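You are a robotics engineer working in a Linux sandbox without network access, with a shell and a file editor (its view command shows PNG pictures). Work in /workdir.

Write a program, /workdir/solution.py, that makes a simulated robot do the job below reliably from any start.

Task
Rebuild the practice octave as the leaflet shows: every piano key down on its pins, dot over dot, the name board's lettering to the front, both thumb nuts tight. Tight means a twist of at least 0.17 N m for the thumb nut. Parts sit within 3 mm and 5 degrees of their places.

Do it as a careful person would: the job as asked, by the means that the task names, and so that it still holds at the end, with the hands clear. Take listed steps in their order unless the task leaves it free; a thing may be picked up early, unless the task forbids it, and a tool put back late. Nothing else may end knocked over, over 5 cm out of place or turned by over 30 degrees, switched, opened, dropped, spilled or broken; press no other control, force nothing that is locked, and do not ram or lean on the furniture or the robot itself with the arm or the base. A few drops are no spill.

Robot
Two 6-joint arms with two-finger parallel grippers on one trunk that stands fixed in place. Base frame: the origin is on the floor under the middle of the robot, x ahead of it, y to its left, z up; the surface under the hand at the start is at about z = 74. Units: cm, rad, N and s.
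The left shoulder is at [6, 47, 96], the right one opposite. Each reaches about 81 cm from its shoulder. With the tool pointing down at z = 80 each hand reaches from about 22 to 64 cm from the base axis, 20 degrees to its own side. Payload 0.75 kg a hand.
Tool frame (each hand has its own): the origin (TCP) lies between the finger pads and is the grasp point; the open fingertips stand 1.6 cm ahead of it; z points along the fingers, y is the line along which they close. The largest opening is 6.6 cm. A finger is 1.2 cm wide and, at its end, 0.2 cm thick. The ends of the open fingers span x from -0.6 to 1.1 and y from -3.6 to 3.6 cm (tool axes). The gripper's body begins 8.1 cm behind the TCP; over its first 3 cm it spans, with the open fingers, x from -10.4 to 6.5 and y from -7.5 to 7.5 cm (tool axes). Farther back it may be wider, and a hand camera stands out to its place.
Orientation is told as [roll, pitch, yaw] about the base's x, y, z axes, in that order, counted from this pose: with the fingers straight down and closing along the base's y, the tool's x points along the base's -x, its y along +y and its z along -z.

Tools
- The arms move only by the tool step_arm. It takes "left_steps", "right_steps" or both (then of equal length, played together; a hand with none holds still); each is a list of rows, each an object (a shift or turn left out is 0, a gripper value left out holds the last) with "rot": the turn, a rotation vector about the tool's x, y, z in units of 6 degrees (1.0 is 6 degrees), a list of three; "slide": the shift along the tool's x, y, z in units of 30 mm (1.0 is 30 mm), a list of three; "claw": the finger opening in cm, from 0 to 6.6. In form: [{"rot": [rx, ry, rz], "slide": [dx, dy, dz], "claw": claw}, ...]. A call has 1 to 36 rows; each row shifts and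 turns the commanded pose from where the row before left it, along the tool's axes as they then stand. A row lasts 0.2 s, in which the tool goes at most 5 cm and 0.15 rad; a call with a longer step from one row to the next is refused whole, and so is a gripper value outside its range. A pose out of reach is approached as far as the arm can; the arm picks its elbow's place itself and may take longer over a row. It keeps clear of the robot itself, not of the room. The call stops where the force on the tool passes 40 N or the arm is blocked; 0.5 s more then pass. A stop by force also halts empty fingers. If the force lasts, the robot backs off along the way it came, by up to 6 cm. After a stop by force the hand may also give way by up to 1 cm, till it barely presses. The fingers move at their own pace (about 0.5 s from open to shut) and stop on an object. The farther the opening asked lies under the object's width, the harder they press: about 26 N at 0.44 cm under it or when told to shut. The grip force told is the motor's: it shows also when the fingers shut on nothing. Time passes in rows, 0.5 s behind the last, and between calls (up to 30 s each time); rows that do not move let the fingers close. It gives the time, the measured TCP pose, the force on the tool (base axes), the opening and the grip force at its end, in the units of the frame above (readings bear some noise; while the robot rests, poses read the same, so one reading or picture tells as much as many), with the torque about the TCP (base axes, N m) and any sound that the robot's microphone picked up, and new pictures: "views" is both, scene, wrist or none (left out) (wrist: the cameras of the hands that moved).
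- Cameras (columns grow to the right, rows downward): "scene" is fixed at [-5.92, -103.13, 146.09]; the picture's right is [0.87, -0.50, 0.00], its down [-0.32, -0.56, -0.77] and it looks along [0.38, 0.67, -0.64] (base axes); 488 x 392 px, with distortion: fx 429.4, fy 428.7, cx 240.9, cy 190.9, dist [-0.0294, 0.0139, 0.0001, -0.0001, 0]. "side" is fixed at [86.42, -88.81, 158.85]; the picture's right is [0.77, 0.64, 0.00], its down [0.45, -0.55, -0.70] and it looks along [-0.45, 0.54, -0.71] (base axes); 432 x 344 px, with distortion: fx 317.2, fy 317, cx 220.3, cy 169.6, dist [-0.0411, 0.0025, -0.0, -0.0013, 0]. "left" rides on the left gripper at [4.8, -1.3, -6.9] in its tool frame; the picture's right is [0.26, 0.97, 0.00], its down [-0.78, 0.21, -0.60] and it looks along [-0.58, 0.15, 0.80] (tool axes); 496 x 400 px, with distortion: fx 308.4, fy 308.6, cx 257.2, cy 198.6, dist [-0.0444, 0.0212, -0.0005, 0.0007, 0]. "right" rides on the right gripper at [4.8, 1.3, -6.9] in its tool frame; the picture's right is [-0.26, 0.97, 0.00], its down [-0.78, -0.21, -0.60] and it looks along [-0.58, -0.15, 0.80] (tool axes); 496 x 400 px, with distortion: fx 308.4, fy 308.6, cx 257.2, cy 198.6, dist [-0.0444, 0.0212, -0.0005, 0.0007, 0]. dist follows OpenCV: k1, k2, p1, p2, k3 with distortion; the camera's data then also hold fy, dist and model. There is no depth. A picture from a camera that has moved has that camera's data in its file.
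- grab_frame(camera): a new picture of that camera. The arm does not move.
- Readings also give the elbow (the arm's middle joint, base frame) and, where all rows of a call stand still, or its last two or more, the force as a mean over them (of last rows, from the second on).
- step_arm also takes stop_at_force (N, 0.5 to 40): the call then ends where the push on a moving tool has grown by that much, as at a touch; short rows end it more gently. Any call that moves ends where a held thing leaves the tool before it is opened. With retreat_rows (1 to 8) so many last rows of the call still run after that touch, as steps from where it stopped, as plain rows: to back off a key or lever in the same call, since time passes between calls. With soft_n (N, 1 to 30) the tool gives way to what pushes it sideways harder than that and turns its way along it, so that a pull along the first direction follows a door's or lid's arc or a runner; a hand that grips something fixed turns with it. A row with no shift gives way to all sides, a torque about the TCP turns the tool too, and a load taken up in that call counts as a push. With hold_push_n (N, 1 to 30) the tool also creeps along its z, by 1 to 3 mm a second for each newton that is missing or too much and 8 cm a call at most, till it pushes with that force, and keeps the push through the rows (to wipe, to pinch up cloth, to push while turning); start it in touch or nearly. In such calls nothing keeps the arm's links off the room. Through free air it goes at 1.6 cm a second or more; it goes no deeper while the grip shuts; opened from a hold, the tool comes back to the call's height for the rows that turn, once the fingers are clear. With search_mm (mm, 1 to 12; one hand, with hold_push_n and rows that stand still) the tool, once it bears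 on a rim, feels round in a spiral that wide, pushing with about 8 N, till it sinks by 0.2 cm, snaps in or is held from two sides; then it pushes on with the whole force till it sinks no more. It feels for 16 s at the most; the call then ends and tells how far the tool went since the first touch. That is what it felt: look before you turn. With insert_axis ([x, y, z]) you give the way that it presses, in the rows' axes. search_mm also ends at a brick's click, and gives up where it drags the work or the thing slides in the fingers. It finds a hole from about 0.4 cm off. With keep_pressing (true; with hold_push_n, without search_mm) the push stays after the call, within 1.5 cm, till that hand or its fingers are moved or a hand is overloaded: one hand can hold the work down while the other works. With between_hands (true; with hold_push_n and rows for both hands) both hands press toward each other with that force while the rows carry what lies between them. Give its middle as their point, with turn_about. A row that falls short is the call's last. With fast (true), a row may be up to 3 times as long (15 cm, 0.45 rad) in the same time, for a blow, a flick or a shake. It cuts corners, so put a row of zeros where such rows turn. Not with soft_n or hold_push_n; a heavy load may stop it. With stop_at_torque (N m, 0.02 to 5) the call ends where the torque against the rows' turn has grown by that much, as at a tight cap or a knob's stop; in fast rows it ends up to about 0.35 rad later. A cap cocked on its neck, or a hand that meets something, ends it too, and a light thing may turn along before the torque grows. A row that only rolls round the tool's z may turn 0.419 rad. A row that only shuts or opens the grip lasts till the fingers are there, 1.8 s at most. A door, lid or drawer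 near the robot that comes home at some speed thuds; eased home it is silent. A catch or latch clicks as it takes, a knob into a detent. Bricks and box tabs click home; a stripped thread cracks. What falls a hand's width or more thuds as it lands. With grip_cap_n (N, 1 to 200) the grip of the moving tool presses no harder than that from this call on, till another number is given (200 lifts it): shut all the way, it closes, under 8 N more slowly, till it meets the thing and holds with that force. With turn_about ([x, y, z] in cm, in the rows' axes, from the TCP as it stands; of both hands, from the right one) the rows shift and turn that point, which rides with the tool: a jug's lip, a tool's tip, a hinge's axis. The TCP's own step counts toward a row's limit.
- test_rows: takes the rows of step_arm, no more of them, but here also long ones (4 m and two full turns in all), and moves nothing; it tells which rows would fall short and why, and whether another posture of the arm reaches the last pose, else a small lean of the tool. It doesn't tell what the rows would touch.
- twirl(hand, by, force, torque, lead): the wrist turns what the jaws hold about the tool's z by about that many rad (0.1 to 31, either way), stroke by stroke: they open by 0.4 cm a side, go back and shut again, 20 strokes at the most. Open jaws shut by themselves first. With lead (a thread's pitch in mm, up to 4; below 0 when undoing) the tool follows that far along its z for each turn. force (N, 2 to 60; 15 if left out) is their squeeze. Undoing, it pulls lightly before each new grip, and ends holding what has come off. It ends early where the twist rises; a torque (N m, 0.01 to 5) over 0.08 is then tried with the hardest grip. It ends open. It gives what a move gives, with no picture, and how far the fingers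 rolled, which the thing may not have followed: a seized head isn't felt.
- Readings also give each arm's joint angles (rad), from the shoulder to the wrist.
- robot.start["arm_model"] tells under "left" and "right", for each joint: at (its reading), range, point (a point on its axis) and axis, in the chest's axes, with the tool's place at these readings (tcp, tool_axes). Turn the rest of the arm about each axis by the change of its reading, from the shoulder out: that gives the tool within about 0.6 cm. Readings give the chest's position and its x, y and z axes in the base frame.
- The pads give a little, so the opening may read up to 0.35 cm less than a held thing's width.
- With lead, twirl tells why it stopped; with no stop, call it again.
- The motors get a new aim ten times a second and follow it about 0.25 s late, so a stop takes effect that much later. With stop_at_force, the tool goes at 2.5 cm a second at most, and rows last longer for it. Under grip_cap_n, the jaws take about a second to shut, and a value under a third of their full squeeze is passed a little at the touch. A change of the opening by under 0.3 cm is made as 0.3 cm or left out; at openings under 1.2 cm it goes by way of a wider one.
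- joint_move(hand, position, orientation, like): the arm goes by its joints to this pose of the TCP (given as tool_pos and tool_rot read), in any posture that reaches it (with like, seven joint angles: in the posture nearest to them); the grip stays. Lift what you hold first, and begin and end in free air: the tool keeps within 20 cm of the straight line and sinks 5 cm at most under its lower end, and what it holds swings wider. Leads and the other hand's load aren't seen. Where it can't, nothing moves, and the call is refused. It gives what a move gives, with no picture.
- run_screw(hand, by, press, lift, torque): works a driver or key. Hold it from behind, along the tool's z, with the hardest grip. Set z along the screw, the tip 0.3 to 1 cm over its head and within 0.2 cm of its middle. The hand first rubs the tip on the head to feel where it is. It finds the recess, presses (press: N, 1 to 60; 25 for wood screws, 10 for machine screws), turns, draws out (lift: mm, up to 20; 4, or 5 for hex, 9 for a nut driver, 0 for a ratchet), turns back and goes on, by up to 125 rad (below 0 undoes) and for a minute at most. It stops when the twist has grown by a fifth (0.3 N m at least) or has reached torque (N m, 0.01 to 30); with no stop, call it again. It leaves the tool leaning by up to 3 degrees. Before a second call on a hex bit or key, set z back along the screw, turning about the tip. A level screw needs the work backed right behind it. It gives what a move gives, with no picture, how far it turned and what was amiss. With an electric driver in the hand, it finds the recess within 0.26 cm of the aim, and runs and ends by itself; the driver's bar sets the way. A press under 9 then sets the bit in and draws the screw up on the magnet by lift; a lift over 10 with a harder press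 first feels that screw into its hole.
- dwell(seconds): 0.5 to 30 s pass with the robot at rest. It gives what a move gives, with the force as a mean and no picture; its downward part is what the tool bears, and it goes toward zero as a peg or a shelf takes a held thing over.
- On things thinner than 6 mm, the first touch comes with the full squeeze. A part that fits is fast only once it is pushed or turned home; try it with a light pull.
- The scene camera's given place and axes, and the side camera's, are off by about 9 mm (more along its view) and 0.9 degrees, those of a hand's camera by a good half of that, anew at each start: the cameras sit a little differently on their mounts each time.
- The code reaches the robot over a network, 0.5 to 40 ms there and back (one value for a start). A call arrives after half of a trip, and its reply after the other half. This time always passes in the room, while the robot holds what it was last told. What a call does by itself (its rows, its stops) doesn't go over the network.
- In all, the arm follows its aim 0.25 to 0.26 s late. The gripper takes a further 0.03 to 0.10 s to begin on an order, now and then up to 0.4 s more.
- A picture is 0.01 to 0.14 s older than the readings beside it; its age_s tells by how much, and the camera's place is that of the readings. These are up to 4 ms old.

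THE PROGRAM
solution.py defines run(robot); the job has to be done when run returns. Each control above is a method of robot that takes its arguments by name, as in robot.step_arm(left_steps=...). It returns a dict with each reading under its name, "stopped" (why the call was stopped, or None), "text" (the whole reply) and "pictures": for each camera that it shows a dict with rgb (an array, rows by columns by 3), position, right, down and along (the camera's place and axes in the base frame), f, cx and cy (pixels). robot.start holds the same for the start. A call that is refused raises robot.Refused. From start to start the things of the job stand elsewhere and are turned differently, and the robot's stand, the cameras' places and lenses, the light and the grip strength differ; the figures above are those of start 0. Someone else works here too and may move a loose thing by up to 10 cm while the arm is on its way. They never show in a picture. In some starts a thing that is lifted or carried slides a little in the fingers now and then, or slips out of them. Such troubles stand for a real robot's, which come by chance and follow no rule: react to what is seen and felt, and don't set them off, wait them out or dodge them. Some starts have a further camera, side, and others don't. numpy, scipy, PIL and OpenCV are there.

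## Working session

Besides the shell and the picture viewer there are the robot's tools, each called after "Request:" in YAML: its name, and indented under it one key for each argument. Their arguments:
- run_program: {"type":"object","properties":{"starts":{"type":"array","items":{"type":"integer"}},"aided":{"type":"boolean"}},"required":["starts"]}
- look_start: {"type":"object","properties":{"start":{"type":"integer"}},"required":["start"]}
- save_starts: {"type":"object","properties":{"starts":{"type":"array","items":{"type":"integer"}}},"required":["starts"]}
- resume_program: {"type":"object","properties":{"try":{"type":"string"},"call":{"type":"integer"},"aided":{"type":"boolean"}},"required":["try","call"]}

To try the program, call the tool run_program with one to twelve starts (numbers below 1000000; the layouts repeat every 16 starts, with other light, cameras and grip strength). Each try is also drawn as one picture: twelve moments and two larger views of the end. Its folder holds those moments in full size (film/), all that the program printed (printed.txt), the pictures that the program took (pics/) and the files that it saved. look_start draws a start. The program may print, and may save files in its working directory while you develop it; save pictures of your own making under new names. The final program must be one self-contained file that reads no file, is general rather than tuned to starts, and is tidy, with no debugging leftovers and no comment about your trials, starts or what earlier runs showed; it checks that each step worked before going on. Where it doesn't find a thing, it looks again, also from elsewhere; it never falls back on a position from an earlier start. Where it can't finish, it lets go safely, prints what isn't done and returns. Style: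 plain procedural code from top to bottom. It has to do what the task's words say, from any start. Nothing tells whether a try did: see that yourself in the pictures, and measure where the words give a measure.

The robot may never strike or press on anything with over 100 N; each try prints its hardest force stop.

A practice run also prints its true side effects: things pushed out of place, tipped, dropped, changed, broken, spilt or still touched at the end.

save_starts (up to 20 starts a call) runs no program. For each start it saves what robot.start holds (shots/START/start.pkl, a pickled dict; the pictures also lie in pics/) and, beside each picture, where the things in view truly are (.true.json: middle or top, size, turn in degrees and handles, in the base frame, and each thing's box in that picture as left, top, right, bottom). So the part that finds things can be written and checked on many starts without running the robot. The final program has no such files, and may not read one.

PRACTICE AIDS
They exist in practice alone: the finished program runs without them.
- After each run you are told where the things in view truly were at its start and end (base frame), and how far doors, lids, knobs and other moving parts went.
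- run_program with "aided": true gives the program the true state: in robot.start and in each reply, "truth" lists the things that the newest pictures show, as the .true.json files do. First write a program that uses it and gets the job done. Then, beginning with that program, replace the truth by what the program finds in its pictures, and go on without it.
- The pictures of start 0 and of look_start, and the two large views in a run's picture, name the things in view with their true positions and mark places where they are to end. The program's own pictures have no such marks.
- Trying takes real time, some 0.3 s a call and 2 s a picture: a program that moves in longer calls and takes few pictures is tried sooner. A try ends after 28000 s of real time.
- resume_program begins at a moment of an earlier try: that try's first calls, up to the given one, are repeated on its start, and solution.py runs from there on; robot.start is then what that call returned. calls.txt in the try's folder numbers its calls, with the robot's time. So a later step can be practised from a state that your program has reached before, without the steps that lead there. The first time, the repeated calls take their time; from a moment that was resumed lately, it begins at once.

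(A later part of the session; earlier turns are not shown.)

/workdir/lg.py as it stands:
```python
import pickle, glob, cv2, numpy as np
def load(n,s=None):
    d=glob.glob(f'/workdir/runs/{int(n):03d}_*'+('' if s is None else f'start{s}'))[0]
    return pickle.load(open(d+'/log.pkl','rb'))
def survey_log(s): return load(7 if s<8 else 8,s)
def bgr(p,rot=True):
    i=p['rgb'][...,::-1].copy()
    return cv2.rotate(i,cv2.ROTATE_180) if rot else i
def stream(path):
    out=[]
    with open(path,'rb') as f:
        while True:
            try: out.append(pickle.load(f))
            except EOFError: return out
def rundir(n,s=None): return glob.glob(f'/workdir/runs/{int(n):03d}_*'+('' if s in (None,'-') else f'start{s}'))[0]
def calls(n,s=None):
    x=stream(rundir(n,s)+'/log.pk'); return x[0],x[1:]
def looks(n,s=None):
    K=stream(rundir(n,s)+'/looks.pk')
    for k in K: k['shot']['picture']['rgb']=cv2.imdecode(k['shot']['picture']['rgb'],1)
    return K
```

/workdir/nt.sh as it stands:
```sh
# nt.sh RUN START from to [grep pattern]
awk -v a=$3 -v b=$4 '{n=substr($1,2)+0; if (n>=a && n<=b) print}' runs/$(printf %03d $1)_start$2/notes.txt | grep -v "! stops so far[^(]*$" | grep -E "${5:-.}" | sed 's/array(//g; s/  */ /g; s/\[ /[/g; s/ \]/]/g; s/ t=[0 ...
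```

```bash
cd /workdir && cat src/h_room.py; sed -n 1,176p src/i_start.py
```

```text
# ---------------------------------------------------------------- room for the hands

LEAFLET_LEAN = 0.25


def lattice(first, second, counts):
    """Points that fill the solid between two rectangles, each given as (xs, ys, z)."""
    u, v, w = (share.ravel() for share in np.meshgrid(*(np.linspace(0, 1, count) for count in counts)))
    ends = [np.c_[xs[0] + u * (xs[1] - xs[0]), ys[0] + v * (ys[1] - ys[0]), np.full(len(u), z)] for xs, ys, z in (first, second)]
    return ends[0] + w[:, None] * (ends[1] - ends[0])


def block(xs, ys, zs, counts):
    return lattice((xs, ys, zs[0]), (xs, ys, zs[1]), counts)


FINGER_POINTS = np.vstack([lattice(((-0.2, 0.8), (0, 0.16), 1.63), ((-1.35, 1.43), (0.32, 1.6), -1.55), (5, 2, 8)),
                           lattice(((-1.5, 1.5), (0.36, 1.8), -2.0), ((-2.5, 2.1), (0.6, 3.0), -4.4), (5, 3, 4)),
                           block((-3.2, 3.25), (0.55, 3.1), (-5.2, -7.5), (5, 2, 2))])
BODY_POINTS = np.vstack([block((-2.5, 2.5), (-7.5, 7.5), (-8, -11), (3, 9, 2)), block((-10.4, -4), (-2.2, 2.2), (-8, -12), (4, 3, 2)),
                         block((3, 6.5), (-2.6, 2.6), (-6, -9), (3, 3, 2)), block((-3, 3), (-3, 3), (-13, -22), (2, 2, 4))])
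HAND_BALLS = np.array([(0, 0, -0.5, 2.5), (0, 3.5, -5, 3.5), (0, -3.5, -5, 3.5), (0, 5, -9.5, 3.2), (0, -5, -9.5, 3.2),
                       (-7.5, 0, -10, 3.6), (4, 0, -7.5, 3.2), (0, 0, -11, 4.5), (0, 0, -16, 4.5)])


def hand_points(opening):
    finger = FINGER_POINTS + Y * opening / 2
    return np.vstack([finger, finger * [1, -1, 1], BODY_POINTS])


def clearance(bench, points, ignored=()):
    """About how far the points are from the nearest thing; below zero inside one."""
    least = 3.0
    for thing in bench.things:
        if thing.pose is not None and thing not in ignored:
            own = apply(inverse(thing.pose), points)
            own = own[((own > thing.form.low - least) & (own < thing.form.high + least)).all(1)]
            if len(own):
                corners = thing.form.corners
                close = ((corners.max(1) > own.min(0) - least) & (corners.min(1) < own.max(0) + least)).all(1)
                planes = thing.form.planes[close]
                least = (planes[..., :3] @ own.T + planes[..., 3:]).max(1).min(initial=least)
    upright = points - LEAFLET_LEAN * (points[:, 2:] - TABLE) * X
    return min(least, bench.backdrop[cells_at(upright)].min() - 0.5)


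def map_table(bench, shots):
    """Notes which map cells are table, and how far each is from the large things behind the parts, such as the leaflet."""
    table = make_maps(shots, [(TABLE, "table")], bench.things)[0] > 0.45
    large = cv2.morphologyEx((~table & (MAP_XS > 57)[:, None]).astype(np.uint8), cv2.MORPH_OPEN, np.ones((35, 35)))
    bench.backdrop = cv2.distanceTransform(1 - large, cv2.DIST_L2, 5) * CELL
    bench.worktop = cv2.morphologyEx(table.astype(np.uint8), cv2.MORPH_CLOSE, np.ones((15, 15)))
    bench.worktop |= inland(bench) & (1 - large)


def arm_balls(arm, a):
    """Middles and radii of balls that together hold the arm when its tool has the pose a."""
    q = joints_for(arm, a)[0]
    elbow = arm.shoulder + UPPER_ARM * turn(Z * q[0]) @ turn(Y * (q[1] + ELBOW_LEAN)) @ Z
    forearm = np.linspace(elbow, apply(a, -Z * HAND), 7)
    return np.vstack([apply(a, HAND_BALLS[:, :3]), forearm]), np.r_[HAND_BALLS[:, 3], [4.5] * 7]


def arm_gap(bench, arm, a):
    """How near the arm comes to the other one when its tool has the pose a."""
    other = other_arm(bench, arm)
    fixed, radii = arm_balls(other, other.pose)
    return (np.linalg.norm(arm_balls(arm, a)[0][:, None] - fixed, axis=2) - radii - radii[:, None]).min()


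def room_at(bench, arm, poses, opening):
    """The room that the hand and what it holds have in each of these poses."""
    points = hand_points(opening)
    if arm.held:
        points = np.vstack([points, apply(arm.held.grip, part_points(arm.held))])
    return np.array([min(arm_gap(bench, arm, a) - 1.5, clearance(bench, apply(a, points), [arm.held])) for a in poses])


def drawn_in(arm, a, spare=0.4):
    """The pose, moved toward the shoulder as far as the reach requires."""
    wrist = wrists(arm, a[None])[0]
    level = np.sqrt(max((REACH - spare) ** 2 - wrist[2] ** 2, 1))
    return shifted(a, -wrist * [1, 1, 0] * max(1 - level / norm(wrist[:2]), 0))


def ways_to(arm, target):
    """Lists of stations from where the hand is to the target, the low and short ones first."""
    hub = arm.shoulder + [28, -arm.sign * 18, 0]
    for aside in (0 * X, 3 * X, -3 * X, 3 * Y, -3 * Y):
        start = drawn_in(arm, shifted(arm.pose, aside), 0.1)
        for height, by_hub in ((0, False), (84, False), (87, False), (90, False), (94, False), (92, True), (100, True)):
            ends = [drawn_in(arm, shifted(a, Z * max(height - a[2, 3], 0))) for a in (start, target)]
            middle = route(arm, ends)
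            middle = pose((*hub[:2], height), middle[len(middle) // 2][:3, :3])
            stations = ((start, aside.any()), (ends[0], height > start[2, 3]), (middle, by_hub), (ends[1], height > target[2, 3]))
            yield [a for a, needed in stations if needed] + [target]


def travel(bench, arm, target, claw=None):
    """Takes the hand to a pose above the work, on the lowest way that leaves it room, and a load more room."""
    arm.trim = np.eye(4)
    read_arms(bench, bench.reply)
    ends, best = np.array([arm.pose, target]), (-np.inf, -np.inf, None)
    opening = arm.opening if claw is None else max(claw, arm.opening)
    at_ends = room_at(bench, arm, ends, opening)
    for number, stations in enumerate(ways_to(arm, target)):
        if best[1] >= 0 or (number == 7 and best[0] >= 0):
            break
        path = route(arm, [arm.pose, *stations], 0.5)
        if spare_reach(arm, path, 0.13).min() > -0.6:
            room, away = room_at(bench, arm, path, opening), np.linalg.norm(path[:, None, :2, 3] - ends[:, :2, 3], axis=2)
            wanted = np.minimum((at_ends - 0.1 * np.abs(at_ends) - 0.1 + 0.25 * away).min(1), 2.5 if arm.held else 1.2)
            lack = min((room - np.minimum(wanted, 0.3)).min(), 0)
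            best = max(best, (lack, (room - wanted).min(), stations), key=lambda item: item[:2])
    if best[0] < 0:
        raise Setback("there is no free way for the hand")
    if not move(bench, arm, *best[2], claw=claw):
        raise Setback("the hand met something on its way")


def make_way(bench, arm):
    """Parks the other arm at its own side."""
    other = other_arm(bench, arm)
    rest = hand_pose((30, other.sign * 52, 99), -other.sign * 0.2)
    if norm(other.pose[:3, 3] - rest[:3, 3]) > 12:
        travel(bench, other, rest)


def snap(bench, arm):
    play(bench, arm, [{}], views="wrist")
    return take_shot(bench, arm)


def trim_by(bench, shot):
    """Corrects the arm's pose by what was learnt from its newest shot."""
    shot.arm.trim = camera_pose(shot) @ inverse(camera_pose(shot) @ inverse(twist(shot.slack)))
    read_arms(bench, bench.reply)
    bench.shot = shot


def look(bench, arm, spreads, slack=CAMERA_SPREAD):
    """Takes a picture and fits the camera and the things named in spreads to it."""
    shot = snap(bench, arm)
    matches = refine([shot], bench.things, spreads, MEDIUM, slack=slack)
    trim_by(bench, shot)
    return matches


def behind_shelf(point, eye):
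    """Whether the shelf's edge hides a point before it, or nearly, from an eye above the shelf."""
    return eye[0] < SHELF_EDGE < point[0] and np.interp(SHELF_EDGE, (eye[0], point[0]), (eye[2], point[2] - 2)) < SHELF


def viewpoint(bench, arm, point, yaw, distance=22.0, slant=0.35):
    """A tool pose within reach from which the camera sees the point: as near as may be to this heading and slant."""
    sight = arm.mount[:3, :3] @ np.array([0, -0.17, 1]) / np.hypot(0.17, 1)
    choices = []
    for turned, tilt, farther in itertools.product((0, 0.4, -0.4, 0.8, -0.8, 1.3, -1.3), (0, 0.2, 0.4, 0.6), (0, 5, 10, 16)):
        a = hand_pose((0, 0, 0), yaw + turned, 0.45 - slant - tilt)
        a[:3, 3] = point - a[:3, :3] @ (arm.mount[:3, 3] + sight * (distance + farther))
        choices.append((abs(turned) + 2 * tilt + farther / 12 + 1.5 * behind_shelf(point, apply(a, arm.mount[:3, 3])), a))
    for cost, a in sorted(choices, key=lambda choice: choice[0]):
        if spare_reach(arm, a)[0] > 0.5 and a[2, 3] > 82 and room_at(bench, arm, [a], 6.6)[0] > 2:
            return a
    return None


def view(bench, arm, point, yaw, **wishes):
    """A list with one shot of the point, or with none where it cannot be seen."""
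    a = viewpoint(bench, arm, point, yaw, **wishes)
    if a is None:
        return []
    make_way(bench, arm)
    travel(bench, arm, a, claw=None if arm.held else 6.6)
    return [snap(bench, arm)]


def heading(arm, point):
    return np.arctan2(point[1] - arm.shoulder[1], point[0] - arm.shoulder[0])


def nearest_arm(bench, point):
    return min(bench.arms, key=lambda arm: norm(point - arm.shoulder))


# ---------------------------------------------------------------- getting to know the bench

FIRST_VIEWS = {  # x, y, z, yaw and pitch of the tool
    "right": ((28, -60, 100, 0.26, 0.25), (48, -60, 99, 0.26, 0.15), (50, -42, 99, 0.26, 0.1), (28, -42, 100, 0.26, 0.25),
              (26, -26, 100, 0.26, 0.25), (46, -24, 98, 0.26, 0.05), (27, -9, 100, 0.26, 0.25)),
    "left": ((28, 46, 100, -0.26, 0.25), (50, 44, 99, -0.26, 0.15), (49, 30, 99, -0.26, 0.15), (28, 32, 100, -0.26, 0.25),
             (28, 19, 100, -0.26, 0.25), (47, 17, 98, -0.26, 0.05), (45, 4, 98, -0.45, 0.05), (27, 5, 100, -0.26, 0.25)),
}


def set_up(robot):
    bench = Record(robot=robot, arms=[make_arm(robot.start, side) for side in ("right", "left")], parts=make_parts(),
                   frame=make_part("frame", "fixed", frame_solids()), platform=make_platform(),
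                   backdrop=np.full((len(MAP_XS), len(MAP_YS)), 99.0), doubt=None, least_match=0.15, upset=False)
    bench.things = [bench.frame, bench.platform, *bench.parts]
    read_arms(bench, robot.start)
    return bench


def sweep(bench, arm):
    """Shots of the arm's half of the table, each time from a little elsewhere."""
    make_way(bench, arm)
    shots, aside = [], (0, 5, -5)[arm.sweeps % 3]
    arm.sweeps += 1
    for x, y, z, yaw, pitch in FIRST_VIEWS[arm.side]:
        travel(bench, arm, drawn_in(arm, hand_pose((x, y + aside, z), yaw - aside / 20, pitch)), claw=6.6)
        shots.append(snap(bench, arm))
    return shots


def calibrate(bench):
    """Looks over the table with both hands, finds the frame and learns the errors of the joints and cameras."""
    shots, seen = [], []
    for arm in bench.arms:
        own = sweep(bench, arm)
        arm.mount = twist(np.median([mount_in(shot) for shot in own], axis=0))
        arm.table_hue = commonest_hue(own)
        if bench.frame.pose is None:
            find_frame(bench, arm, own[-3:])
        middle, close = apply(bench.frame.pose, (12, 0, BOARD)), []
        for turned, slant in ((0, 0.5), (-1.0, 0.3), (1.2, 0.2)):
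            close += view(bench, arm, middle, heading(arm, middle) + turned, distance=24 + 3 * arm.sweeps, slant=slant)
        seen.append(find_frame(bench, arm, close + own[-1:]))
        shots += own + close
    join_arms(bench, seen)
    refine(shots, [bench.frame, bench.platform], {bench.frame: lying(bench.frame.pose, 10, 0.3)}, MEDIUM, bench.arms)
    return shots


def loose_parts(bench):
    return [part for part in bench.parts if part.pose is not None and part.base is None and part.holder is None]


def freedom(part, shift, angle):
    """The spread of a loose part's pose: one that rests on a level top can only slide and turn."""
    return np.repeat([shift, angle], 3) * [1, 0.3, 0.3, 1, 0.5, 0.5] if part.askew else lying(part.pose, shift, angle)


def survey(bench):
    """Finds the frame and the parts."""
    shots = calibrate(bench)
    map_table(bench, shots)
    for _ in range(2):  # what has been found no longer misleads the search for the rest
        locate(bench, shots)
    spreads = {thing: lying(thing.pose, 1, 0.1) for thing in [bench.frame, *loose_parts(bench)]}
    matches = refine(shots, bench.things, spreads, FINE, bench.arms)
    for part in sorted(loose_parts(bench), key=lambda part: matches[part].overall):
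        if taken(bench, part, part.pose):
            lose(part)
    map_table(bench, shots)
    bench.home = bench.frame.pose
    return True


def complete_survey(bench):
    """Seeks what the first look round missed; of parts that are alike, the leftmost is then meant for the leftmost place."""
    seek_all(bench)
    for kind in ("black", "cheek", "nut"):
        alike = [part for part in loose_parts(bench) if part.kind == kind]
        for part, a in zip(alike, sorted((part.pose for part in alike), key=lambda a: -a[1, 3])):
            part.pose = a
    return True


def place_frame(bench, a):
    bench.frame.pose = a
    for part in bench.parts:
        if part.base:
            part.pose = a @ part.place


def check_frame(bench, match):
    if match.count > 200 and match.overall < bench.least_match:
        bench.doubt = match.overall
        raise Setback("the frame does not look as it should")


def seek_frame(bench):
    """Finds the frame anew, with what is on it, near where it was."""
    frame, before = bench.frame, bench.frame.pose
    middle = apply(before, (12, 0, BOARD))
    solids = frame.solids + [Record(points=apply(part.place, item.points), paint=item.paint, traced=False)
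                             for part in bench.parts if part.base for item in part.solids]
    pattern, area = stencil(shape(solids), pose(Z * TABLE)), patch_round(before, 15)
    arms = sorted((arm for arm in bench.arms if not arm.held), key=lambda arm: norm(middle - arm.shoulder))
    for arm, distance in itertools.product(arms, (28, 38)):
        shots = [shot for turned in (0, -0.8, 0.8) for shot in view(bench, arm, middle, heading(arm, middle) + turned, distance=distance)]
        tried = []
        for score, a in [(0, before), *search(shots, [pattern], area, yaw_of(before) + np.arange(-0.6, 0.61, 0.04), 1)[0]]:
            place_frame(bench, a)
            match = refine([Record(**vars(shot)) for shot in shots], bench.things, {frame: lying(a, 1, 0.05)}, WIDE)[frame]
            tried.append((min(match.overall, 1.3 * match.share), frame.pose))
        score, a = max(tried, key=lambda item: item[0])
        note("frame sought", [s for s, a in tried], gap(before, a))
        place_frame(bench, a if score > 0.25 else before)
        if score > 0.25:
            unmoved = bench.doubt and norm(gap(before, a) * [1, 1, 1, 20, 20, 20]) < 0.4
            bench.least_match, bench.doubt = 0.7 * bench.doubt if unmoved else 0.15, None
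            return take_stock(bench, shots)
    raise Setback("the frame is not in sight")


def views_round(bench, a, length):
    """Shots of the place where a thing of this half length was in the pose a, and of what lies round it."""
    shots, middle = [], np.r_[a[:2, 3], 2 + (SHELF if over_shelf(a) else TABLE)]
    arm = nearest_arm(bench, middle)
    for ahead, aside in ((0, 0), (-1, 0), (0, 1), (1, 0), (0, -1)):
        shift = turn(Z * yaw_of(a)) @ (ahead * max(length, 7), aside * 8, 0)
        yaw = np.arctan2(shift[1], shift[0]) if ahead else heading(arm, middle)
        shots += view(bench, arm, middle + shift, yaw, distance=25, slant=0.45)
    return shots


def absent(match):
    return match.count > 70 and match.overall < 0.14


def take_stock(bench, shots):
    """Fits the shots to what is known, and forgets the loose parts that are no longer where they were."""
    spreads = {part: freedom(part, 0.3, 0.02) for part in loose_parts(bench)}
    matches = refine(shots, bench.things, {bench.frame: lying(bench.frame.pose, 0.1, 0.005), **spreads}, MEDIUM)
    for part in spreads:
        if absent(matches[part]):
            note("absent", part.name, matches[part].overall, matches[part].share, matches[part].count)
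            lose(part)


def seek(bench, part):
    """Looks for a part round where it was last seen, then over the whole table, and then round what looked like it there."""
    before, finds = part.last_seen, []
    for close, enough in ((True, SURE), (False, np.inf), (True, LIKELY)):
        if close and part.last_seen is None:
            continue
        area = patch_round(part.last_seen, 18) if close else patch(*WORKTOP)
        shots = views_round(bench, part.last_seen, part.form.high[0]) if close else sum((sweep(bench, arm) for arm in bench.arms), [])
        take_stock(bench, shots)
        score, a = best_pose(bench, shots, part, area)
        note("sought", part.name, close, score, a is not None and untwist(a))
        finds += [Record(score=score, shots=shots, pose=a)] * close
        for find in sorted(finds, key=lambda find: -find.score):
            if find.score > enough and part.pose is None:
                adopt(bench, find.shots, part, find.pose)
        if part.pose is not None:
            break
        part.last_seen = a if score > 0.6 * LIKELY else part.last_seen
    part.sought = True
    part.unmoved = before is not None and part.pose is not None and np.abs(apply(part.pose - before, part_points(part))).max() < 0.5


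def seek_all(bench):
    """Seeks the parts that have gone missing, since the hands could run into them."""
    for part in bench.parts:
        if part.pose is None and not part.sought:
            seek(bench, part)
```

```bash
cd /workdir && python lk.py 32 142 "[579,623,626,627]" 0.9 2; ./nt.sh 32 142 551 640; ./nt.sh 32 152 440 560
```

```text
[551] checkpoint 264 MB
[551] == front strip right 0.45 0.15 0 False
[554] sight front strip right 0.41 0.41 152.0 [-0.375 0.113 0. -0. 0. -0.012] [-0.041 0.004 0.051 0. -0.001 0.]
[556] sight front strip right 0.41 0.41 193.0 [-0.083 0.049 -0. -0. 0. 0.003] [-0.065 0.016 -0.004 -0. -0.001 -0.]
[558] gripped 1.0 [-0.061 -0.019 -0.331 -0.003 -0. 0.001]
[560] inspect 0.44 0.0 120.0 0.28 113.0 [0. -0.014 -0.013 -0.002 -0.001 -0.] [-0.009 0.13 0.005 -0.001 -0. 0.]
[563] inspect 0.42 0.24 121.0 0.4 1140.0 [0.002 -0.09 0.008 0.001 -0.002 0.007] [0.155 -0.007 -0.016 0.007 -0.002 -0.001]
[564] helper 0.43 0.34 86.0 0.55 983.0 [-0.124 0. -0.001 0. -0.009 -0.003] [-0.027 0.111 -0.203 -0.003 -0.005 -0.002]
[566] inspect 0.43 0.29 120.0 0.41 1175.0 [0. -0.05 -0.015 -0.001 -0. 0.006] [0.196 0.003 0.038 0.008 -0.004 0.003]
[567] helper 0.44 0.35 90.0 0.55 952.0 [-0.014 -0.002 0.013 0. -0.002 -0.001] [-0.012 0.122 -0.219 -0.002 -0.006 -0.001]
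[569] inspect 0.35 0.28 120.0 0.36 1083.0 [0. -0.035 -0.002 0.003 0.001 0.007] [0.193 -0.009 0.006 0.007 -0.005 0.001]
[571] inspect 0.4 0.29 121.0 0.38 1126.0 [0. -0.046 -0.011 0.002 -0. 0.004] [0.16 -0.166 0.081 -0.001 -0.003 -0.001]
[572] hover [0.039 -0.092 1.949 -0.001 -0.001 0.001] -1.2
[573] down [0.051 0.033 0.916 0.001 -0.002 0.001] [-1.0, 0.1, -2.3]
[574] down [0.037 -0.043 0.251 -0.001 -0.001 0.004] [-2.4, -6.6, -1.2]
[574] threaded [0.037 -0.043 0.251 -0.001 -0.001 0.004] [-2.4, -6.6, -1.2]
[579] checked 0.29 0.25 152.0 [0.04 0.008 0.171 -0.03 -0.012 0.004] [0.522 -0.181] [23.155 -14.989 74. -0. 0. -0.004] [0.005 -0.023 0.003 0. -0.001 -0.001]
[579] dot front strip None
[579] SETBACK the front strip is not all the way down
[579] checkpoint 264 MB
[579] == front strip right 2.49 0 0 True
[581] sight front strip right 0.24 0.24 152.0 [0.008 0.047 0.013 -0. -0.019 -0.003] [-0.028 -0.053 0.062 0. -0.001 0.001]
[582] ! right hand out of reach, approached as far as the arm can: row 2 (row 2: the arm would meet the robot's body; short by 2.0 cm and 0.0 rad)
[585] sight front strip right 0.3 0.3 106.0 [-0.025 -0.001 0.028 -0.002 -0.035 -0.003] [-0.086 -0.028 -0.009 0.003 -0. -0.001]
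[587] gripped 1.0 [0.105 0.032 0.111 -0.001 0.002 0.003]
[589] inspect 0.41 0.0 99.0 0.52 991.0 [0. 0.053 -0.014 -0.004 -0.002 -0.006] [-0.023 -0.113 0.042 -0.001 -0.001 -0.]
[591] inspect 0.37 0.0 112.0 0.36 157.0 [-0. 0.02 -0.008 -0.002 -0.002 -0.005] [-0.032 -0.034 0.098 -0. -0.002 -0.]
[594] set down [-0.001 0.212 0.363 0.007 -0.001 0.] -0.8
[596] checkpoint 264 MB
[596] == front strip right 0.09 0 0 False
[598] sight front strip right 0.46 0.47 141.0 [-0.167 -0.016 0. -0. 0. 0.005] [0.023 -0.066 0.004 0.001 -0. 0.]
[600] sight front strip right 0.42 0.42 178.0 [-0.159 -0.007 -0. 0. 0. -0.001] [0.002 -0.016 -0.005 0. 0. 0.]
[602] gripped 1.0 [-0.053 -0.095 -0.179 -0.006 0.004 0.001]
[604] inspect 0.44 0.0 113.0 0.42 118.0 [-0. 0.025 -0.025 0. 0.001 0.003] [0.034 -0.045 0.047 0. -0.002 -0.001]
[608] inspect 0.34 0.0 113.0 0.44 747.0 [0. 0.023 0.005 -0.002 -0. 0.002] [-0.079 -0.099 0.019 -0.002 0.002 0.006]
[609] helper 0.41 0.35 94.0 0.61 1040.0 [0.091 -0.025 0.156 0.002 -0.008 -0.003] [0.028 0.108 -0.142 -0.004 -0.009 -0.002]
[611] inspect 0.34 0.0 113.0 0.45 649.0 [0. 0.005 -0.003 -0. 0. 0.001] [-0.075 -0.077 0.036 -0.001 0.002 0.003]
[612] helper 0.38 0.33 95.0 0.64 1045.0 [0.081 -0.008 0.023 0.001 0.003 -0.002] [0.041 0.098 -0.122 -0.003 -0.007 -0.001]
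[614] inspect 0.33 0.0 111.0 0.46 575.0 [-0. -0.028 -0.008 0.002 0. -0.001] [-0.057 -0.117 0.034 -0.003 0.004 0.003]
[616] inspect 0.42 0.0 111.0 0.46 595.0 [0. -0.012 -0.005 0.001 0.001 -0.002] [-0.109 -0.112 -0.087 -0.002 -0.002 0.007]
[616] hover [-0.043 0.016 1.999 0.001 0.002 -0.005] -1.5
[617] down [-0.084 0.067 0.895 0. 0.001 0.004] [-0.7, 4.1, -0.6]
[618] down [-0.14 0.106 0.214 0.005 0. 0.001] [-2.2, -0.5, -1.7]
[618] threaded [-0.14 0.106 0.214 0.005 0. 0.001] [-2.2, -0.5, -1.7]
[623] checked 0.28 0.25 152.0 [0.001 -0.01 0.11 -0.026 -0.008 0.004] [0.422 -0.202] [23.167 -14.99 74. -0. 0. -0.003] [0.024 -0.093 0.005 -0.002 -0.001 0.]
[623] dot front strip None
[623] SETBACK the front strip is not all the way down
[623] checkpoint 264 MB
[623] == front strip right 2.64 0 0.15 True
[625] sight front strip right 0.39 0.39 146.0 [-0.01 -0.04 0.017 0.001 0.004 0.001] [-0.04 -0.101 0.061 -0. -0. 0.001]
[627] sight front strip right 0.48 0.46 118.0 [0.01 0.031 -0.023 0.002 0.001 -0.001] [-0.027 -0.092 0.067 0.001 -0.001 0.001]
[628] SETBACK the hand met something
[628] checkpoint 264 MB
[629] == front strip right 2.64 0 -0.15 True
[631] sight front strip right 0.42 0.43 98.0 [-0.024 0.284 -0.039 0.007 -0.004 0.002] [-0.017 -0.071 0.011 0. 0. 0.003]
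[633] sight front strip right 0.51 0.44 118.0 [0.003 0.091 -0.019 0.003 0.001 0.] [-0.004 -0.084 0.061 -0.001 0. 0.001]
[634] SETBACK the hand met something
[634] checkpoint 264 MB
[635] == front strip right 2.83 -0.1 -0.15 True
[637] sight front strip right 0.43 0.43 96.0 [-0.004 -0.098 -0.002 0. -0.003 -0.002] [-0.033 -0.064 0.032 0. 0. 0.002]
[639] sight front strip right 0.51 0.4 114.0 [0.005 0.066 -0.009 0.003 0.002 0.001] [-0.02 -0.1 0.078 -0. -0. 0.001]
[640] SETBACK the hand met something
[640] checkpoint 264 MB
[441] inspect 0.73 0.73 126.0 0.38 343.0 [0.015 -0.008 -0.081 0.001 0.004 0.001] [0.053 0.098 0.183 0.003 -0.001 -0.003]
[443] inspect 0.54 0.55 91.0 0.54 1058.0 [0.008 -0.002 0.058 0. -0.004 0.] [0.029 0.129 0.113 0. -0.002 -0.003]
[445] inspect 0.54 0.54 90.0 0.52 1045.0 [-0. -0.011 -0.077 0.001 -0.001 0.001] [0.024 0.121 0.084 0. -0.002 -0.001]
[445] hover [0.058 0.081 3.287 0.001 -0.005 -0.002] -1.0
[446] down [-0.094 -0.012 2.467 -0. 0.002 -0.] [0.6, 0.1, -1.2]
[447] down [0.081 0.051 1.144 0.002 -0.002 0.004] [7.0, 4.3, -0.5]
[448] inspect 0.71 0.69 82.0 0.49 1008.0 [-0.019 0.026 0.065 0.012 0.008 0.] [-0.076 0.137 0.061 0.001 0.006 0.]
[448] threaded [0.088 0.067 1.176 0.02 0.002 0.003] [1.0, -0.3, -0.9]
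[452] checked 0.44 0.41 84.0 [0.002 -0.012 0.088 -0.004 -0.004 0.006] [0.046 0.13] [25.317 -16.968 74. -0. -0. -0.016] [0.045 0.016 0.061 -0. 0.005 0.003]
[452] dot black key None
[452] checkpoint 252 MB
[452] == black key right 0.0 0 0 False
[454] sight black key right 0.57 0.57 150.0 [0.013 -0.096 -0. -0. 0. 0.003] [0.065 -0.058 -0.021 0.002 0.001 -0.001]
[456] sight black key right 0.72 0.73 196.0 [0.031 -0.052 -0. 0. 0. -0.] [0.037 -0.034 -0.013 0. -0.001 -0.002]
[458] gripped 1.13 [0.025 0.035 0.04 0.001 0.001 0.001]
[460] inspect 0.72 0.76 131.0 0.0 0.0 [0.019 0.013 -0.041 0.003 -0.003 -0.002] [0. 0. 0. 0. 0. 0.]
[462] inspect 0.51 0.5 89.0 0.54 884.0 [0.011 -0. -0.028 0.001 -0.001 -0.002] [0.022 0.075 0.089 0.001 0.002 -0.001]
[465] inspect 0.52 0.51 89.0 0.55 854.0 [0.002 -0.001 -0.013 0.001 0.001 -0.002] [0.044 0.048 0.128 -0.001 0. -0.003]
[465] hover [-0.026 0.051 3.284 -0.001 -0.003 0.002] -1.7
[466] down [0.031 0.036 2.48 0.001 -0.004 0.001] [-4.6, -4.3, -0.9]
[467] down [-0.059 -0.071 1.251 -0. -0.003 0.002] [-4.3, -3.3, -2.0]
[468] inspect 0.56 0.57 91.0 0.52 848.0 [-0. -0.006 -0.011 0.001 0.004 0.] [0.022 0.048 0.113 -0. 0.004 -0.002]
[468] threaded [-0.06 -0.048 1.257 0.003 0.001 0.005] [-4.6, -3.3, -2.1]
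[472] checked 0.59 0.6 105.0 [-0.073 0.044 0.112 0.025 -0.032 0.004] [-0.227 0.45] [25.268 -16.972 74. -0. -0. -0.016] [0.083 -0.024 0.048 -0. 0.003 -0.001]
[472] dot black key None
[472] SETBACK the black key is not all the way down
[472] checkpoint 252 MB
[473] draw near black key right [-0.013 -1. 0.] [18.091] -0.71
[475] sight cheek block right 0.66 0.63 79.0 [0.013 -0.05 0. 0. 0. -0.001] [-0.076 0.037 0.051 -0.002 -0. 0.]
[477] sight cheek block right 0.69 0.55 100.0 [0.045 -0.025 0. -0. 0. -0.002] [-0.061 0.026 0.076 -0.003 0. 0.002]
[480] gripped 2.36 [0.003 -0.003 -0.124 -0. 0.005 0.003]
[482] inspect 0.4 0.38 154.0 0.0 0.0 [-0.092 0.021 0.132 -0. 0.001 -0.] [-0.041 0.039 0.004 -0.001 -0.001 0.001]
[484] inspect 0.39 0.38 155.0 0.01 3.0 [-0.041 0.018 -0.008 0.002 -0.01 -0.] [0.016 -0.023 0.022 0.001 0. -0.]
[487] set down [0.185 0.01 -0.057 0.001 -0.004 -0.007] -1.5
[489] checkpoint 257 MB
[489] draw near black key right [-0.013 -1. 0.] [18.091] -0.71
[489] SETBACK the hands cannot get at the black key
[489] checkpoint 257 MB
[500] sought black key True 0.56 [40.374 -22.39 76.904 -0.053 0.001 -0.006]
[502] checked 0.58 0.57 102.0 [-0.132 0.044 -0.004 0.029 -0.014 0.002] [-0.152 0.144] [25.266 -17.001 74. -0. -0. -0.017] [0.042 -0.03 0.056 0.001 0.003 0.001]
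[502] dot black key None
[502] checkpoint 258 MB
[502] == cheek block right 5.24 -0.75 0.3 True
[504] sight cheek block right 0.3 0.3 99.0 [0.063 0.019 -0. -0. -0. -0.007] [0.003 0.052 -0.038 -0. -0. -0.001]
[507] sight cheek block right 0.23 0.24 138.0 [0.024 -0.063 0. 0. 0. 0.01] [-0.104 -0.191 0.068 -0. -0.001 -0.001]
[511] gripped 2.34 [-0.088 0.081 0.242 0.004 -0.006 0.002]
[513] inspect 0.24 0.26 155.0 0.0 0.0 [-0.165 -0.018 0.096 -0. 0.014 0.004] [0. 0. 0. 0. 0. 0.]
[515] inspect 0.24 0.25 146.0 0.38 223.0 [-0.06 0.008 -0.082 -0.001 0.019 0.001] [0.113 0.059 0.006 -0. 0.001 0.005]
[518] set down [0.042 0.076 0.071 0.004 -0.003 0.004] -0.4
[520] checkpoint 269 MB
[520] == cheek block right 0.08 0 0 False
[522] sight cheek block right 0.37 0.36 113.0 [0.169 -0.078 -0. -0. -0. 0.016] [0.095 -0.156 0.005 0. -0. -0.001]
[524] sight cheek block right 0.52 0.52 147.0 [-0.172 0.081 -0. -0. 0. 0.003] [0.01 -0.002 -0.184 -0.001 -0. -0.005]
[526] gripped 2.3 [0.017 -0.05 -0.149 -0.004 0.003 0.001]
[528] inspect 0.42 0.41 148.0 0.4 175.0 [-0.13 0.032 -0.006 0.003 0.004 0.] [0.081 -0.141 0.008 0. -0. 0.002]
[530] inspect 0.4 0.38 141.0 0.53 1089.0 [0.004 0.028 0.007 0.003 0.002 -0.001] [-0.079 -0.135 -0.227 -0. -0.002 0.002]
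[533] inspect 0.41 0.3 148.0 0.44 717.0 [-0.031 0.011 -0.013 0.001 -0.005 0.] [-0.143 -0.08 -0.161 0.001 0.002 0.001]
[535] inspect 0.42 0.29 148.0 0.44 582.0 [-0.028 0.016 -0.009 0.001 -0.001 -0.001] [-0.144 -0.073 -0.117 0.002 0.004 -0.002]
[536] hover [-0.063 0.067 1.527 0.001 0.002 0.004] -1.8
[537] down [-0.056 -0.038 0.749 0.005 -0.003 -0.001] [-3.1, -4.0, -1.0]
[538] down [-0.051 0.025 0.248 0.005 -0.003 -0.] [0.6, 1.9, -0.1]
[539] inspect 0.46 0.33 149.0 0.39 445.0 [-0.033 0.013 -0.007 -0. -0.001 -0.001] [-0.147 -0.071 -0.203 0.003 -0.002 0.001]
[539] threaded [-0.003 0.051 0.303 0.005 -0.006 -0.007] [-0.3, 1.6, -0.7]
[543] checked 0.36 0.36 132.0 [0.006 0.026 -0.057 -0.013 -0.011 -0.002] [-0.122 0.008] [25.298 -17.04 74. -0. -0. -0.016] [0.079 0.169 -0.039 0.004 0.003 0.004]
[543] dot cheek block None
[543] checkpoint 269 MB
[543] == cheek block right 0.0 0 0 False
[545] sight cheek block right 0.42 0.43 120.0 [0.164 -0.129 -0. -0. 0. 0.003] [-0.097 -0.062 -0.089 0.006 0.005 0.001]
[547] sight cheek block right 0.46 0.44 158.0 [-0.029 -0.07 -0. -0. 0. -0.005] [-0.026 -0.097 -0.077 0.004 0.002 0.003]
[549] gripped 2.3 [0.033 -0.026 -0.151 -0.002 0.002 -0.001]
[551] inspect 0.44 0.32 144.0 0.45 463.0 [0.224 -0.072 -0.183 -0.001 -0.007 0.008] [-0.108 -0.078 -0.046 0.005 0.003 -0.001]
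[553] inspect 0.45 0.43 148.0 0.48 866.0 [-0.143 0.017 0.103 -0.001 0.001 0.003] [-0.02 0.068 0.063 0.002 0.001 -0.002]
[556] inspect 0.42 0.42 156.0 0.47 683.0 [-0.011 0.007 0.021 0.002 -0.001 0.004] [-0.008 0.08 0.061 -0.001 0.002 -0.005]
[560] inspect 0.55 0.24 127.0 0.53 610.0 [-0.354 0.122 0.375 -0.009 0.026 -0.008] [-0.029 -0.005 0.004 -0.003 0.002 -0.003]
```

View /workdir/tmp/a.png

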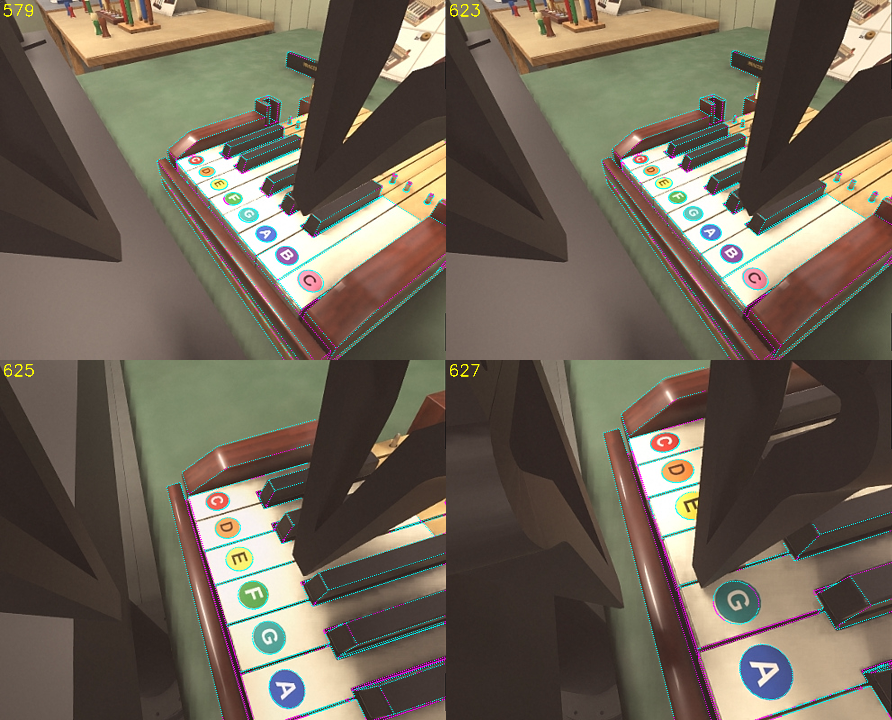

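```bash
cd /workdir && sed -n 1,193p src/b_parts.py; python calls.py 32 142 626 630
```

```text
# ---------------------------------------------------------------- the octave: x to the back, y to the left, z up

TABLE = 74.0
SHELF, SHELF_UNDERSIDE, SHELF_EDGE = 83.3, 77.3, 18.3
SHADE = 0.13  # the lowest edge of a thing is lost in its own shadow
BOARD = 1.7
KEY_BED = BOARD + 1.15
BALANCE_X = 15.2
WHITE_KEYS = {"red": 0.49, "orange": 0.0, "yellow": -0.49, "green": 0.49, "teal": 0.165, "blue": -0.165,
              "purple": -0.49, "pink": 0.0}  # dot colour: how far the tail lies off the head's middle
KEY_PITCH = 2.35
WHITE_YS = (3.5 - np.arange(8)) * KEY_PITCH
BLACK_YS = (7.285, 4.465, 0.335, -2.35, -5.037)
SIDE_Y = 10.74
STUD_X, STUD_FOOT, STUD_TOP = 21.0, BOARD + 3.9, BOARD + 6.03


def frame_solids():
    solids = [box((-1.37, 26.5), (-11.89, 11.89), (SHADE, BOARD), "board"),
              box((14.75, 15.65), (-9.33, 9.33), (BOARD, KEY_BED), "board"),
              box((23.25, 25.55), (-9.42, 9.42), (BOARD, BOARD + 1.03), "board"),
              box((23.27, 25.53), (-9.4, 9.4), (BOARD + 1.03, BOARD + 1.05), "felt")]
    for (colour, tail), y in zip(WHITE_KEYS.items(), WHITE_YS):
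        solids.append(rod(1.0, y, 0.8, (BOARD - 0.02, BOARD + 0.005), colour, 16))
    fronts = [(3.0, y, 0.7, y + tail) for tail, y in zip(WHITE_KEYS.values(), WHITE_YS)]
    for x, y, felt, tail_y in fronts + [(6.8, y, 0.6, y) for y in BLACK_YS]:
        solids += [rod(x, y, felt, (BOARD, BOARD + 0.08), "felt", 16),
                   rod(x, y, 0.17, (BOARD + 0.08, BOARD + 1.45), "steel"),
                   rod(BALANCE_X, tail_y, 0.177, (KEY_BED, BOARD + 3.75), "steel")]
    for side in (1, -1):
        post = (side * 9.57, side * 11.91)
        solids += [rod(x, side * SIDE_Y, 0.3, (BOARD, BOARD + 0.91), "board") for x in (2.8, 9.8)]
        solids += [rod(-0.8, side * 8.0, 0.2, (BOARD, BOARD + 0.65), "steel"),
                   box((12.13, 14.27), post, (BOARD, BOARD + 3.2), "mahogany"),
                   box((12.13, 12.61), post, (BOARD + 3.2, BOARD + 5.78), "mahogany"),
                   box((13.79, 14.27), post, (BOARD + 3.2, BOARD + 5.78), "mahogany"),
                   box((12.61, 13.79), (side * 11.22, post[1]), (BOARD + 3.2, BOARD + 5.78), "mahogany"),
                   box((19.82, 22.17), post, (BOARD, STUD_FOOT), "mahogany"),
                   rod(STUD_X, side * SIDE_Y, 0.27, (STUD_FOOT, STUD_TOP), "brass")]
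    return solids


def mark(x, y, radius, z, paint):
    return rod(x, y, radius, (z - 0.02, z + 0.005), paint, 16 if radius > 0.5 else 12)


def slot(x, y, z):
    return solid(mark(0, 0, 0.22, z, "hole").points * [1.33, 0.98, 1] + [x, y, 0], "hole")


def white_key_solids(colour):
    y = WHITE_KEYS[colour]
    head = (-1.12, 1.12)
    tail = head if colour == "pink" else (y - 0.635, y + 0.635)
    return [box((-13, -8.48), head, (SHADE, 1.79), "wood"), box((-8.48, 13), tail, (SHADE, 1.79), "wood"),
            box((-13, -8.48), head, (1.79, 1.8), "white"), box((-8.48, -0.21), tail, (1.79, 1.8), "white"),
            mark(-11.17, 0, 0.79, 1.8, colour), slot(BALANCE_X - 13, y, 1.79)]


def black_key_solids():
    sides = (-0.62, 0.62)
    cap = [(x, y, 1.8) for x in (-10.63, -2.85) for y in (-0.58, 0.58)]
    cap += [(x, y, 2.95) for x in (-10.09, -2.86) for y in (-0.505, 0.505)]
    return [box((-10.65, -2.85), sides, (SHADE, 0.83), "wood"), box((-2.85, 10.62), sides, (SHADE, 1.79), "wood"),
            box((-10.65, -2.85), sides, (0.83, 1.8), "black"), solid(cap, "black"), slot(-0.15, 0, 1.79)]


def cheek_solids():
    profile = ((-5.95, SHADE), (5.95, SHADE), (5.95, 4.4), (-2.97, 4.4), (-5.95, 2.98))
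    return [solid([(x, y, z) for x, z in profile for y in (-1.185, 1.185)], "mahogany")]


def bar_solids(length, width, height, paint):
    return [box((-length / 2, length / 2), (-width / 2, width / 2), (SHADE, height), paint)]


def name_board_solids():
    return bar_solids(22.25, 1.0, 3.4, "black") + [box((-11.1, 11.1), (-0.47, 0.47), (SHADE - 0.01, SHADE), "crimson", False)]


def rail_solids():
    return bar_solids(23.8, 1.75, 1.2, "board") + [mark(x, 0, 0.34, 1.2, "hole") for x in (SIDE_Y, -SIDE_Y)]


def nut_solids():
    return [rod(0, 0, 1.235, (0.47, 1.45), "brass", 16), rod(0, 0, 0.68, (0, 0.47), "brass", 16),
            mark(0, 0, 0.32, 1.45, "hole"), mark(0, 0, 0.32, 0.015, "hole")]


def handling(width, depth, grips, spare_grips, heights):
    """How a kind of part is handled.

    It is held so deep, for its fitting at one of the grips along it. Over its place it clears the frame at the
    first height, clears its pins at the second and is let go at the third, or higher by no more than the fourth.
    """
    return dict(zip(("clear", "entry", "drop", "leeway"), heights), width=width, depth=depth, grips=grips, spare_grips=spare_grips)


KEYS, BARS = ("white", "wide", "black"), ("strip", "name", "rail")
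KINDS = {
    "white": handling(1.27, 1.05, (4.5,), (2.5, 0.5, 6.5, -2.0, -5.0, 9.0, -10.0), (5.2, 3.3, 1.25, 0.45)),
    "wide": handling(2.22, 1.05, (4.5,), (2.5, 0.5, 6.5, -2.0, -5.0, 9.0, -10.0), (5.2, 3.3, 1.25, 0.45)),
    "black": handling(1.24, 1.05, (2.1,), (0.5, 4.0, -4.5, 7.0, -7.5), (4.2, 3.3, 1.25, 0.45)),
    "cheek": handling(2.37, 1.05, (0.0, 2.0), (-1.5, -2.7, 3.5, 4.8), (6.3, 1.5, 0.1, 0.45)),
    "strip": handling(1.1, 0.75, (0.0,), (-4.0, 4.0, -7.0, 7.0), (3.8, 1.9, 0.2, 0.38)),
    "name": handling(1.0, 1.4, (0.0,), (-4.0, 4.0, -6.0, 6.0), (3.6, 2.95, 0.2, 0.45)),
    "rail": handling(1.75, 0.85, (0.0,), (-4.0, 4.0), (3.4, 2.6, 0.15, 0.45)),
    "nut": handling(2.47, 1.05, (0.0,), (), (2.2, 1.4, 0.55, 0.2)),
    "handle": handling(0.9, 0.8, (0.0,), (-2.5, 2.5, -5.0, 5.0), (0, 0, 0, 0)),
}


def make_part(name, kind, solids, place=None, tail=0.0):
    """A part has its origin in the middle of its underside; place is where it belongs on the frame, its base once fitted."""
    return Record(name=name, kind=kind, solids=solids, form=shape(solids), place=place, tail=tail, swing=0.0, pose=None,
                  last_seen=None, sought=False, unmoved=False, askew=False, holder=None, base=None, done=False, **KINDS.get(kind, {}))


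def lose(part):
    part.pose, part.last_seen, part.sought, part.base, part.done = None, part.pose, False, None, False


@functools.lru_cache(4000)
def section(part, along):
    """The middle, the width and the height of a part at a place along it."""
    corners = part.form.corners
    corners = corners[(corners[..., 0].min(1) < along) & (corners[..., 0].max(1) > along)]
    low, high = corners.min((0, 1)), corners.max((0, 1))
    return (along, (low[1] + high[1]) / 2, high[2] / 2), high[1] - low[1], high[2]


@functools.lru_cache
def part_points(part):
    """Points along the edges of a part."""
    if part.kind == "nut":
        return np.vstack(part.form.corners[:2, ::2]) * [0.99, 0.99, 1]
    sections = [section(part, along) for along in np.linspace(-0.99, 0.99, int(2 * part.form.high[0]) + 1) * part.form.high[0]]
    return np.array([np.add(middle, (0, y * width, z * height)) for middle, width, height in sections
                     for y in (-0.5, 0.5) for z in (-0.5, 0.5)])


def turned_over(part, vector):
    """A turn about the part's middle."""
    middle = pose((0, part.tail, section(part, 0.0)[2] / 2))
    return middle @ pose(matrix=turn(vector)) @ inverse(middle)


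def tilted(part, side, pitch):
    """The pose of a part over the origin, turned about its length by so many quarters, with its lowest point at zero."""
    a = pose(matrix=turn(Y * pitch)) @ turned_over(part, -X * side * np.pi / 2)
    return shifted(a, -Z * apply(a, part_points(part))[:, 2].min())


def resting(part, side):
    """The same, pitched as it comes to rest on a level top."""
    poses = (tilted(part, side, pitch) for pitch in np.arange(-6, 7) / 100)
    return min(poses, key=lambda a: apply(a, section(part, 0.0)[0])[2])


def sides_up(part, steepness=0.45):
    """The sides from which a hand can come at the part as it lies."""
    return [side for side in range(4) if part.pose[2, :3] @ turn(X * side * np.pi / 2) @ Z > steepness]


def nut_lie(a):
    """The pose of a nut spun about its axis till its x axis is level, and by how many quarters it is turned over about that."""
    tilt = np.arccos(np.clip(a[2, 2], -1, 1))
    return pose(a[:3, 3], turn(Z * np.arctan2(-a[0, 2], a[1, 2])) @ turn(-X * tilt)), tilt / (np.pi / 2)


def make_platform():
    """The top of the robot's own stand, which serves as a shelf between the hands."""
    platform = make_part("platform", "fixed", [box((-20, SHELF_EDGE), (-59, 59), (SHELF_UNDERSIDE, SHELF), "shelf", False)])
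    platform.pose = np.eye(4)
    return platform


def make_parts():
    """The parts in the leaflet's order."""
    across = np.pi / 2
    parts = [make_part(colour + " key", "wide" if colour == "pink" else "white", white_key_solids(colour),
                       flat_pose(13.0, y, KEY_BED, 0), WHITE_KEYS[colour]) for colour, y in zip(WHITE_KEYS, WHITE_YS)]
    for left, key in zip(parts, parts[1:]):
        key.swing = 0.01 * (left.tail - key.tail > -0.3)
    parts += [make_part("black key", "black", black_key_solids(), flat_pose(15.35, y, KEY_BED, 0)) for y in BLACK_YS]
    parts += [make_part("cheek block", "cheek", cheek_solids(), flat_pose(6.0, y, BOARD, 0)) for y in (SIDE_Y, -SIDE_Y)]
    parts += [make_part("front strip", "strip", bar_solids(23.85, 1.1, 2.2, "mahogany"), flat_pose(-0.8, 0, BOARD, across)),
              make_part("name board", "name", name_board_solids(), flat_pose(13.2, 0, BOARD + 3.2, across)),
              make_part("rail", "rail", rail_solids(), flat_pose(STUD_X, 0, STUD_FOOT, across))]
    parts += [make_part("thumb nut", "nut", nut_solids(), flat_pose(STUD_X, y, STUD_FOOT + 1.2, 0)) for y in (SIDE_Y, -SIDE_Y)]
    return parts
626 step_ r 5 [-0.17  0.06  4.71] [22.9, -14.64, 80.78] [0.14, 0.061, 1.522] F [0.9, 1.7, -1.0] M [-0.18, 0.11, 0.03] 2.8
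627 step_ r 1 [0. 0. 0.] [22.9, -14.64, 80.78] [0.14, 0.061, 1.522] F [1.9, 2.1, -0.6] M [-0.18, 0.12, 0.06] 2.8
628 step_ r 5 [-0.07  0.02  2.19] [22.76, -14.55, 79.32] [0.136, 0.047, 1.515] F [0.3, -2.1, 13.4] M [-0.37, 0.0, 0.02] 2.72
629 step_ r 7 [ 0.09  0.64 -6.71] [22.92, -14.53, 85.36] [0.129, 0.049, 1.515] F [4.4, 5.3, -0.9] M [-0.14, 0.04, 0.01] 2.8
630 step_ r 31 [-0.43 -0.66 -0.25] [23.69, -15.24, 85.45] [-0.138, -0.056, -1.627] F [-0.7, 2.6, -1.1] M [-0.03, 0.0, 0.0] 6.6
```

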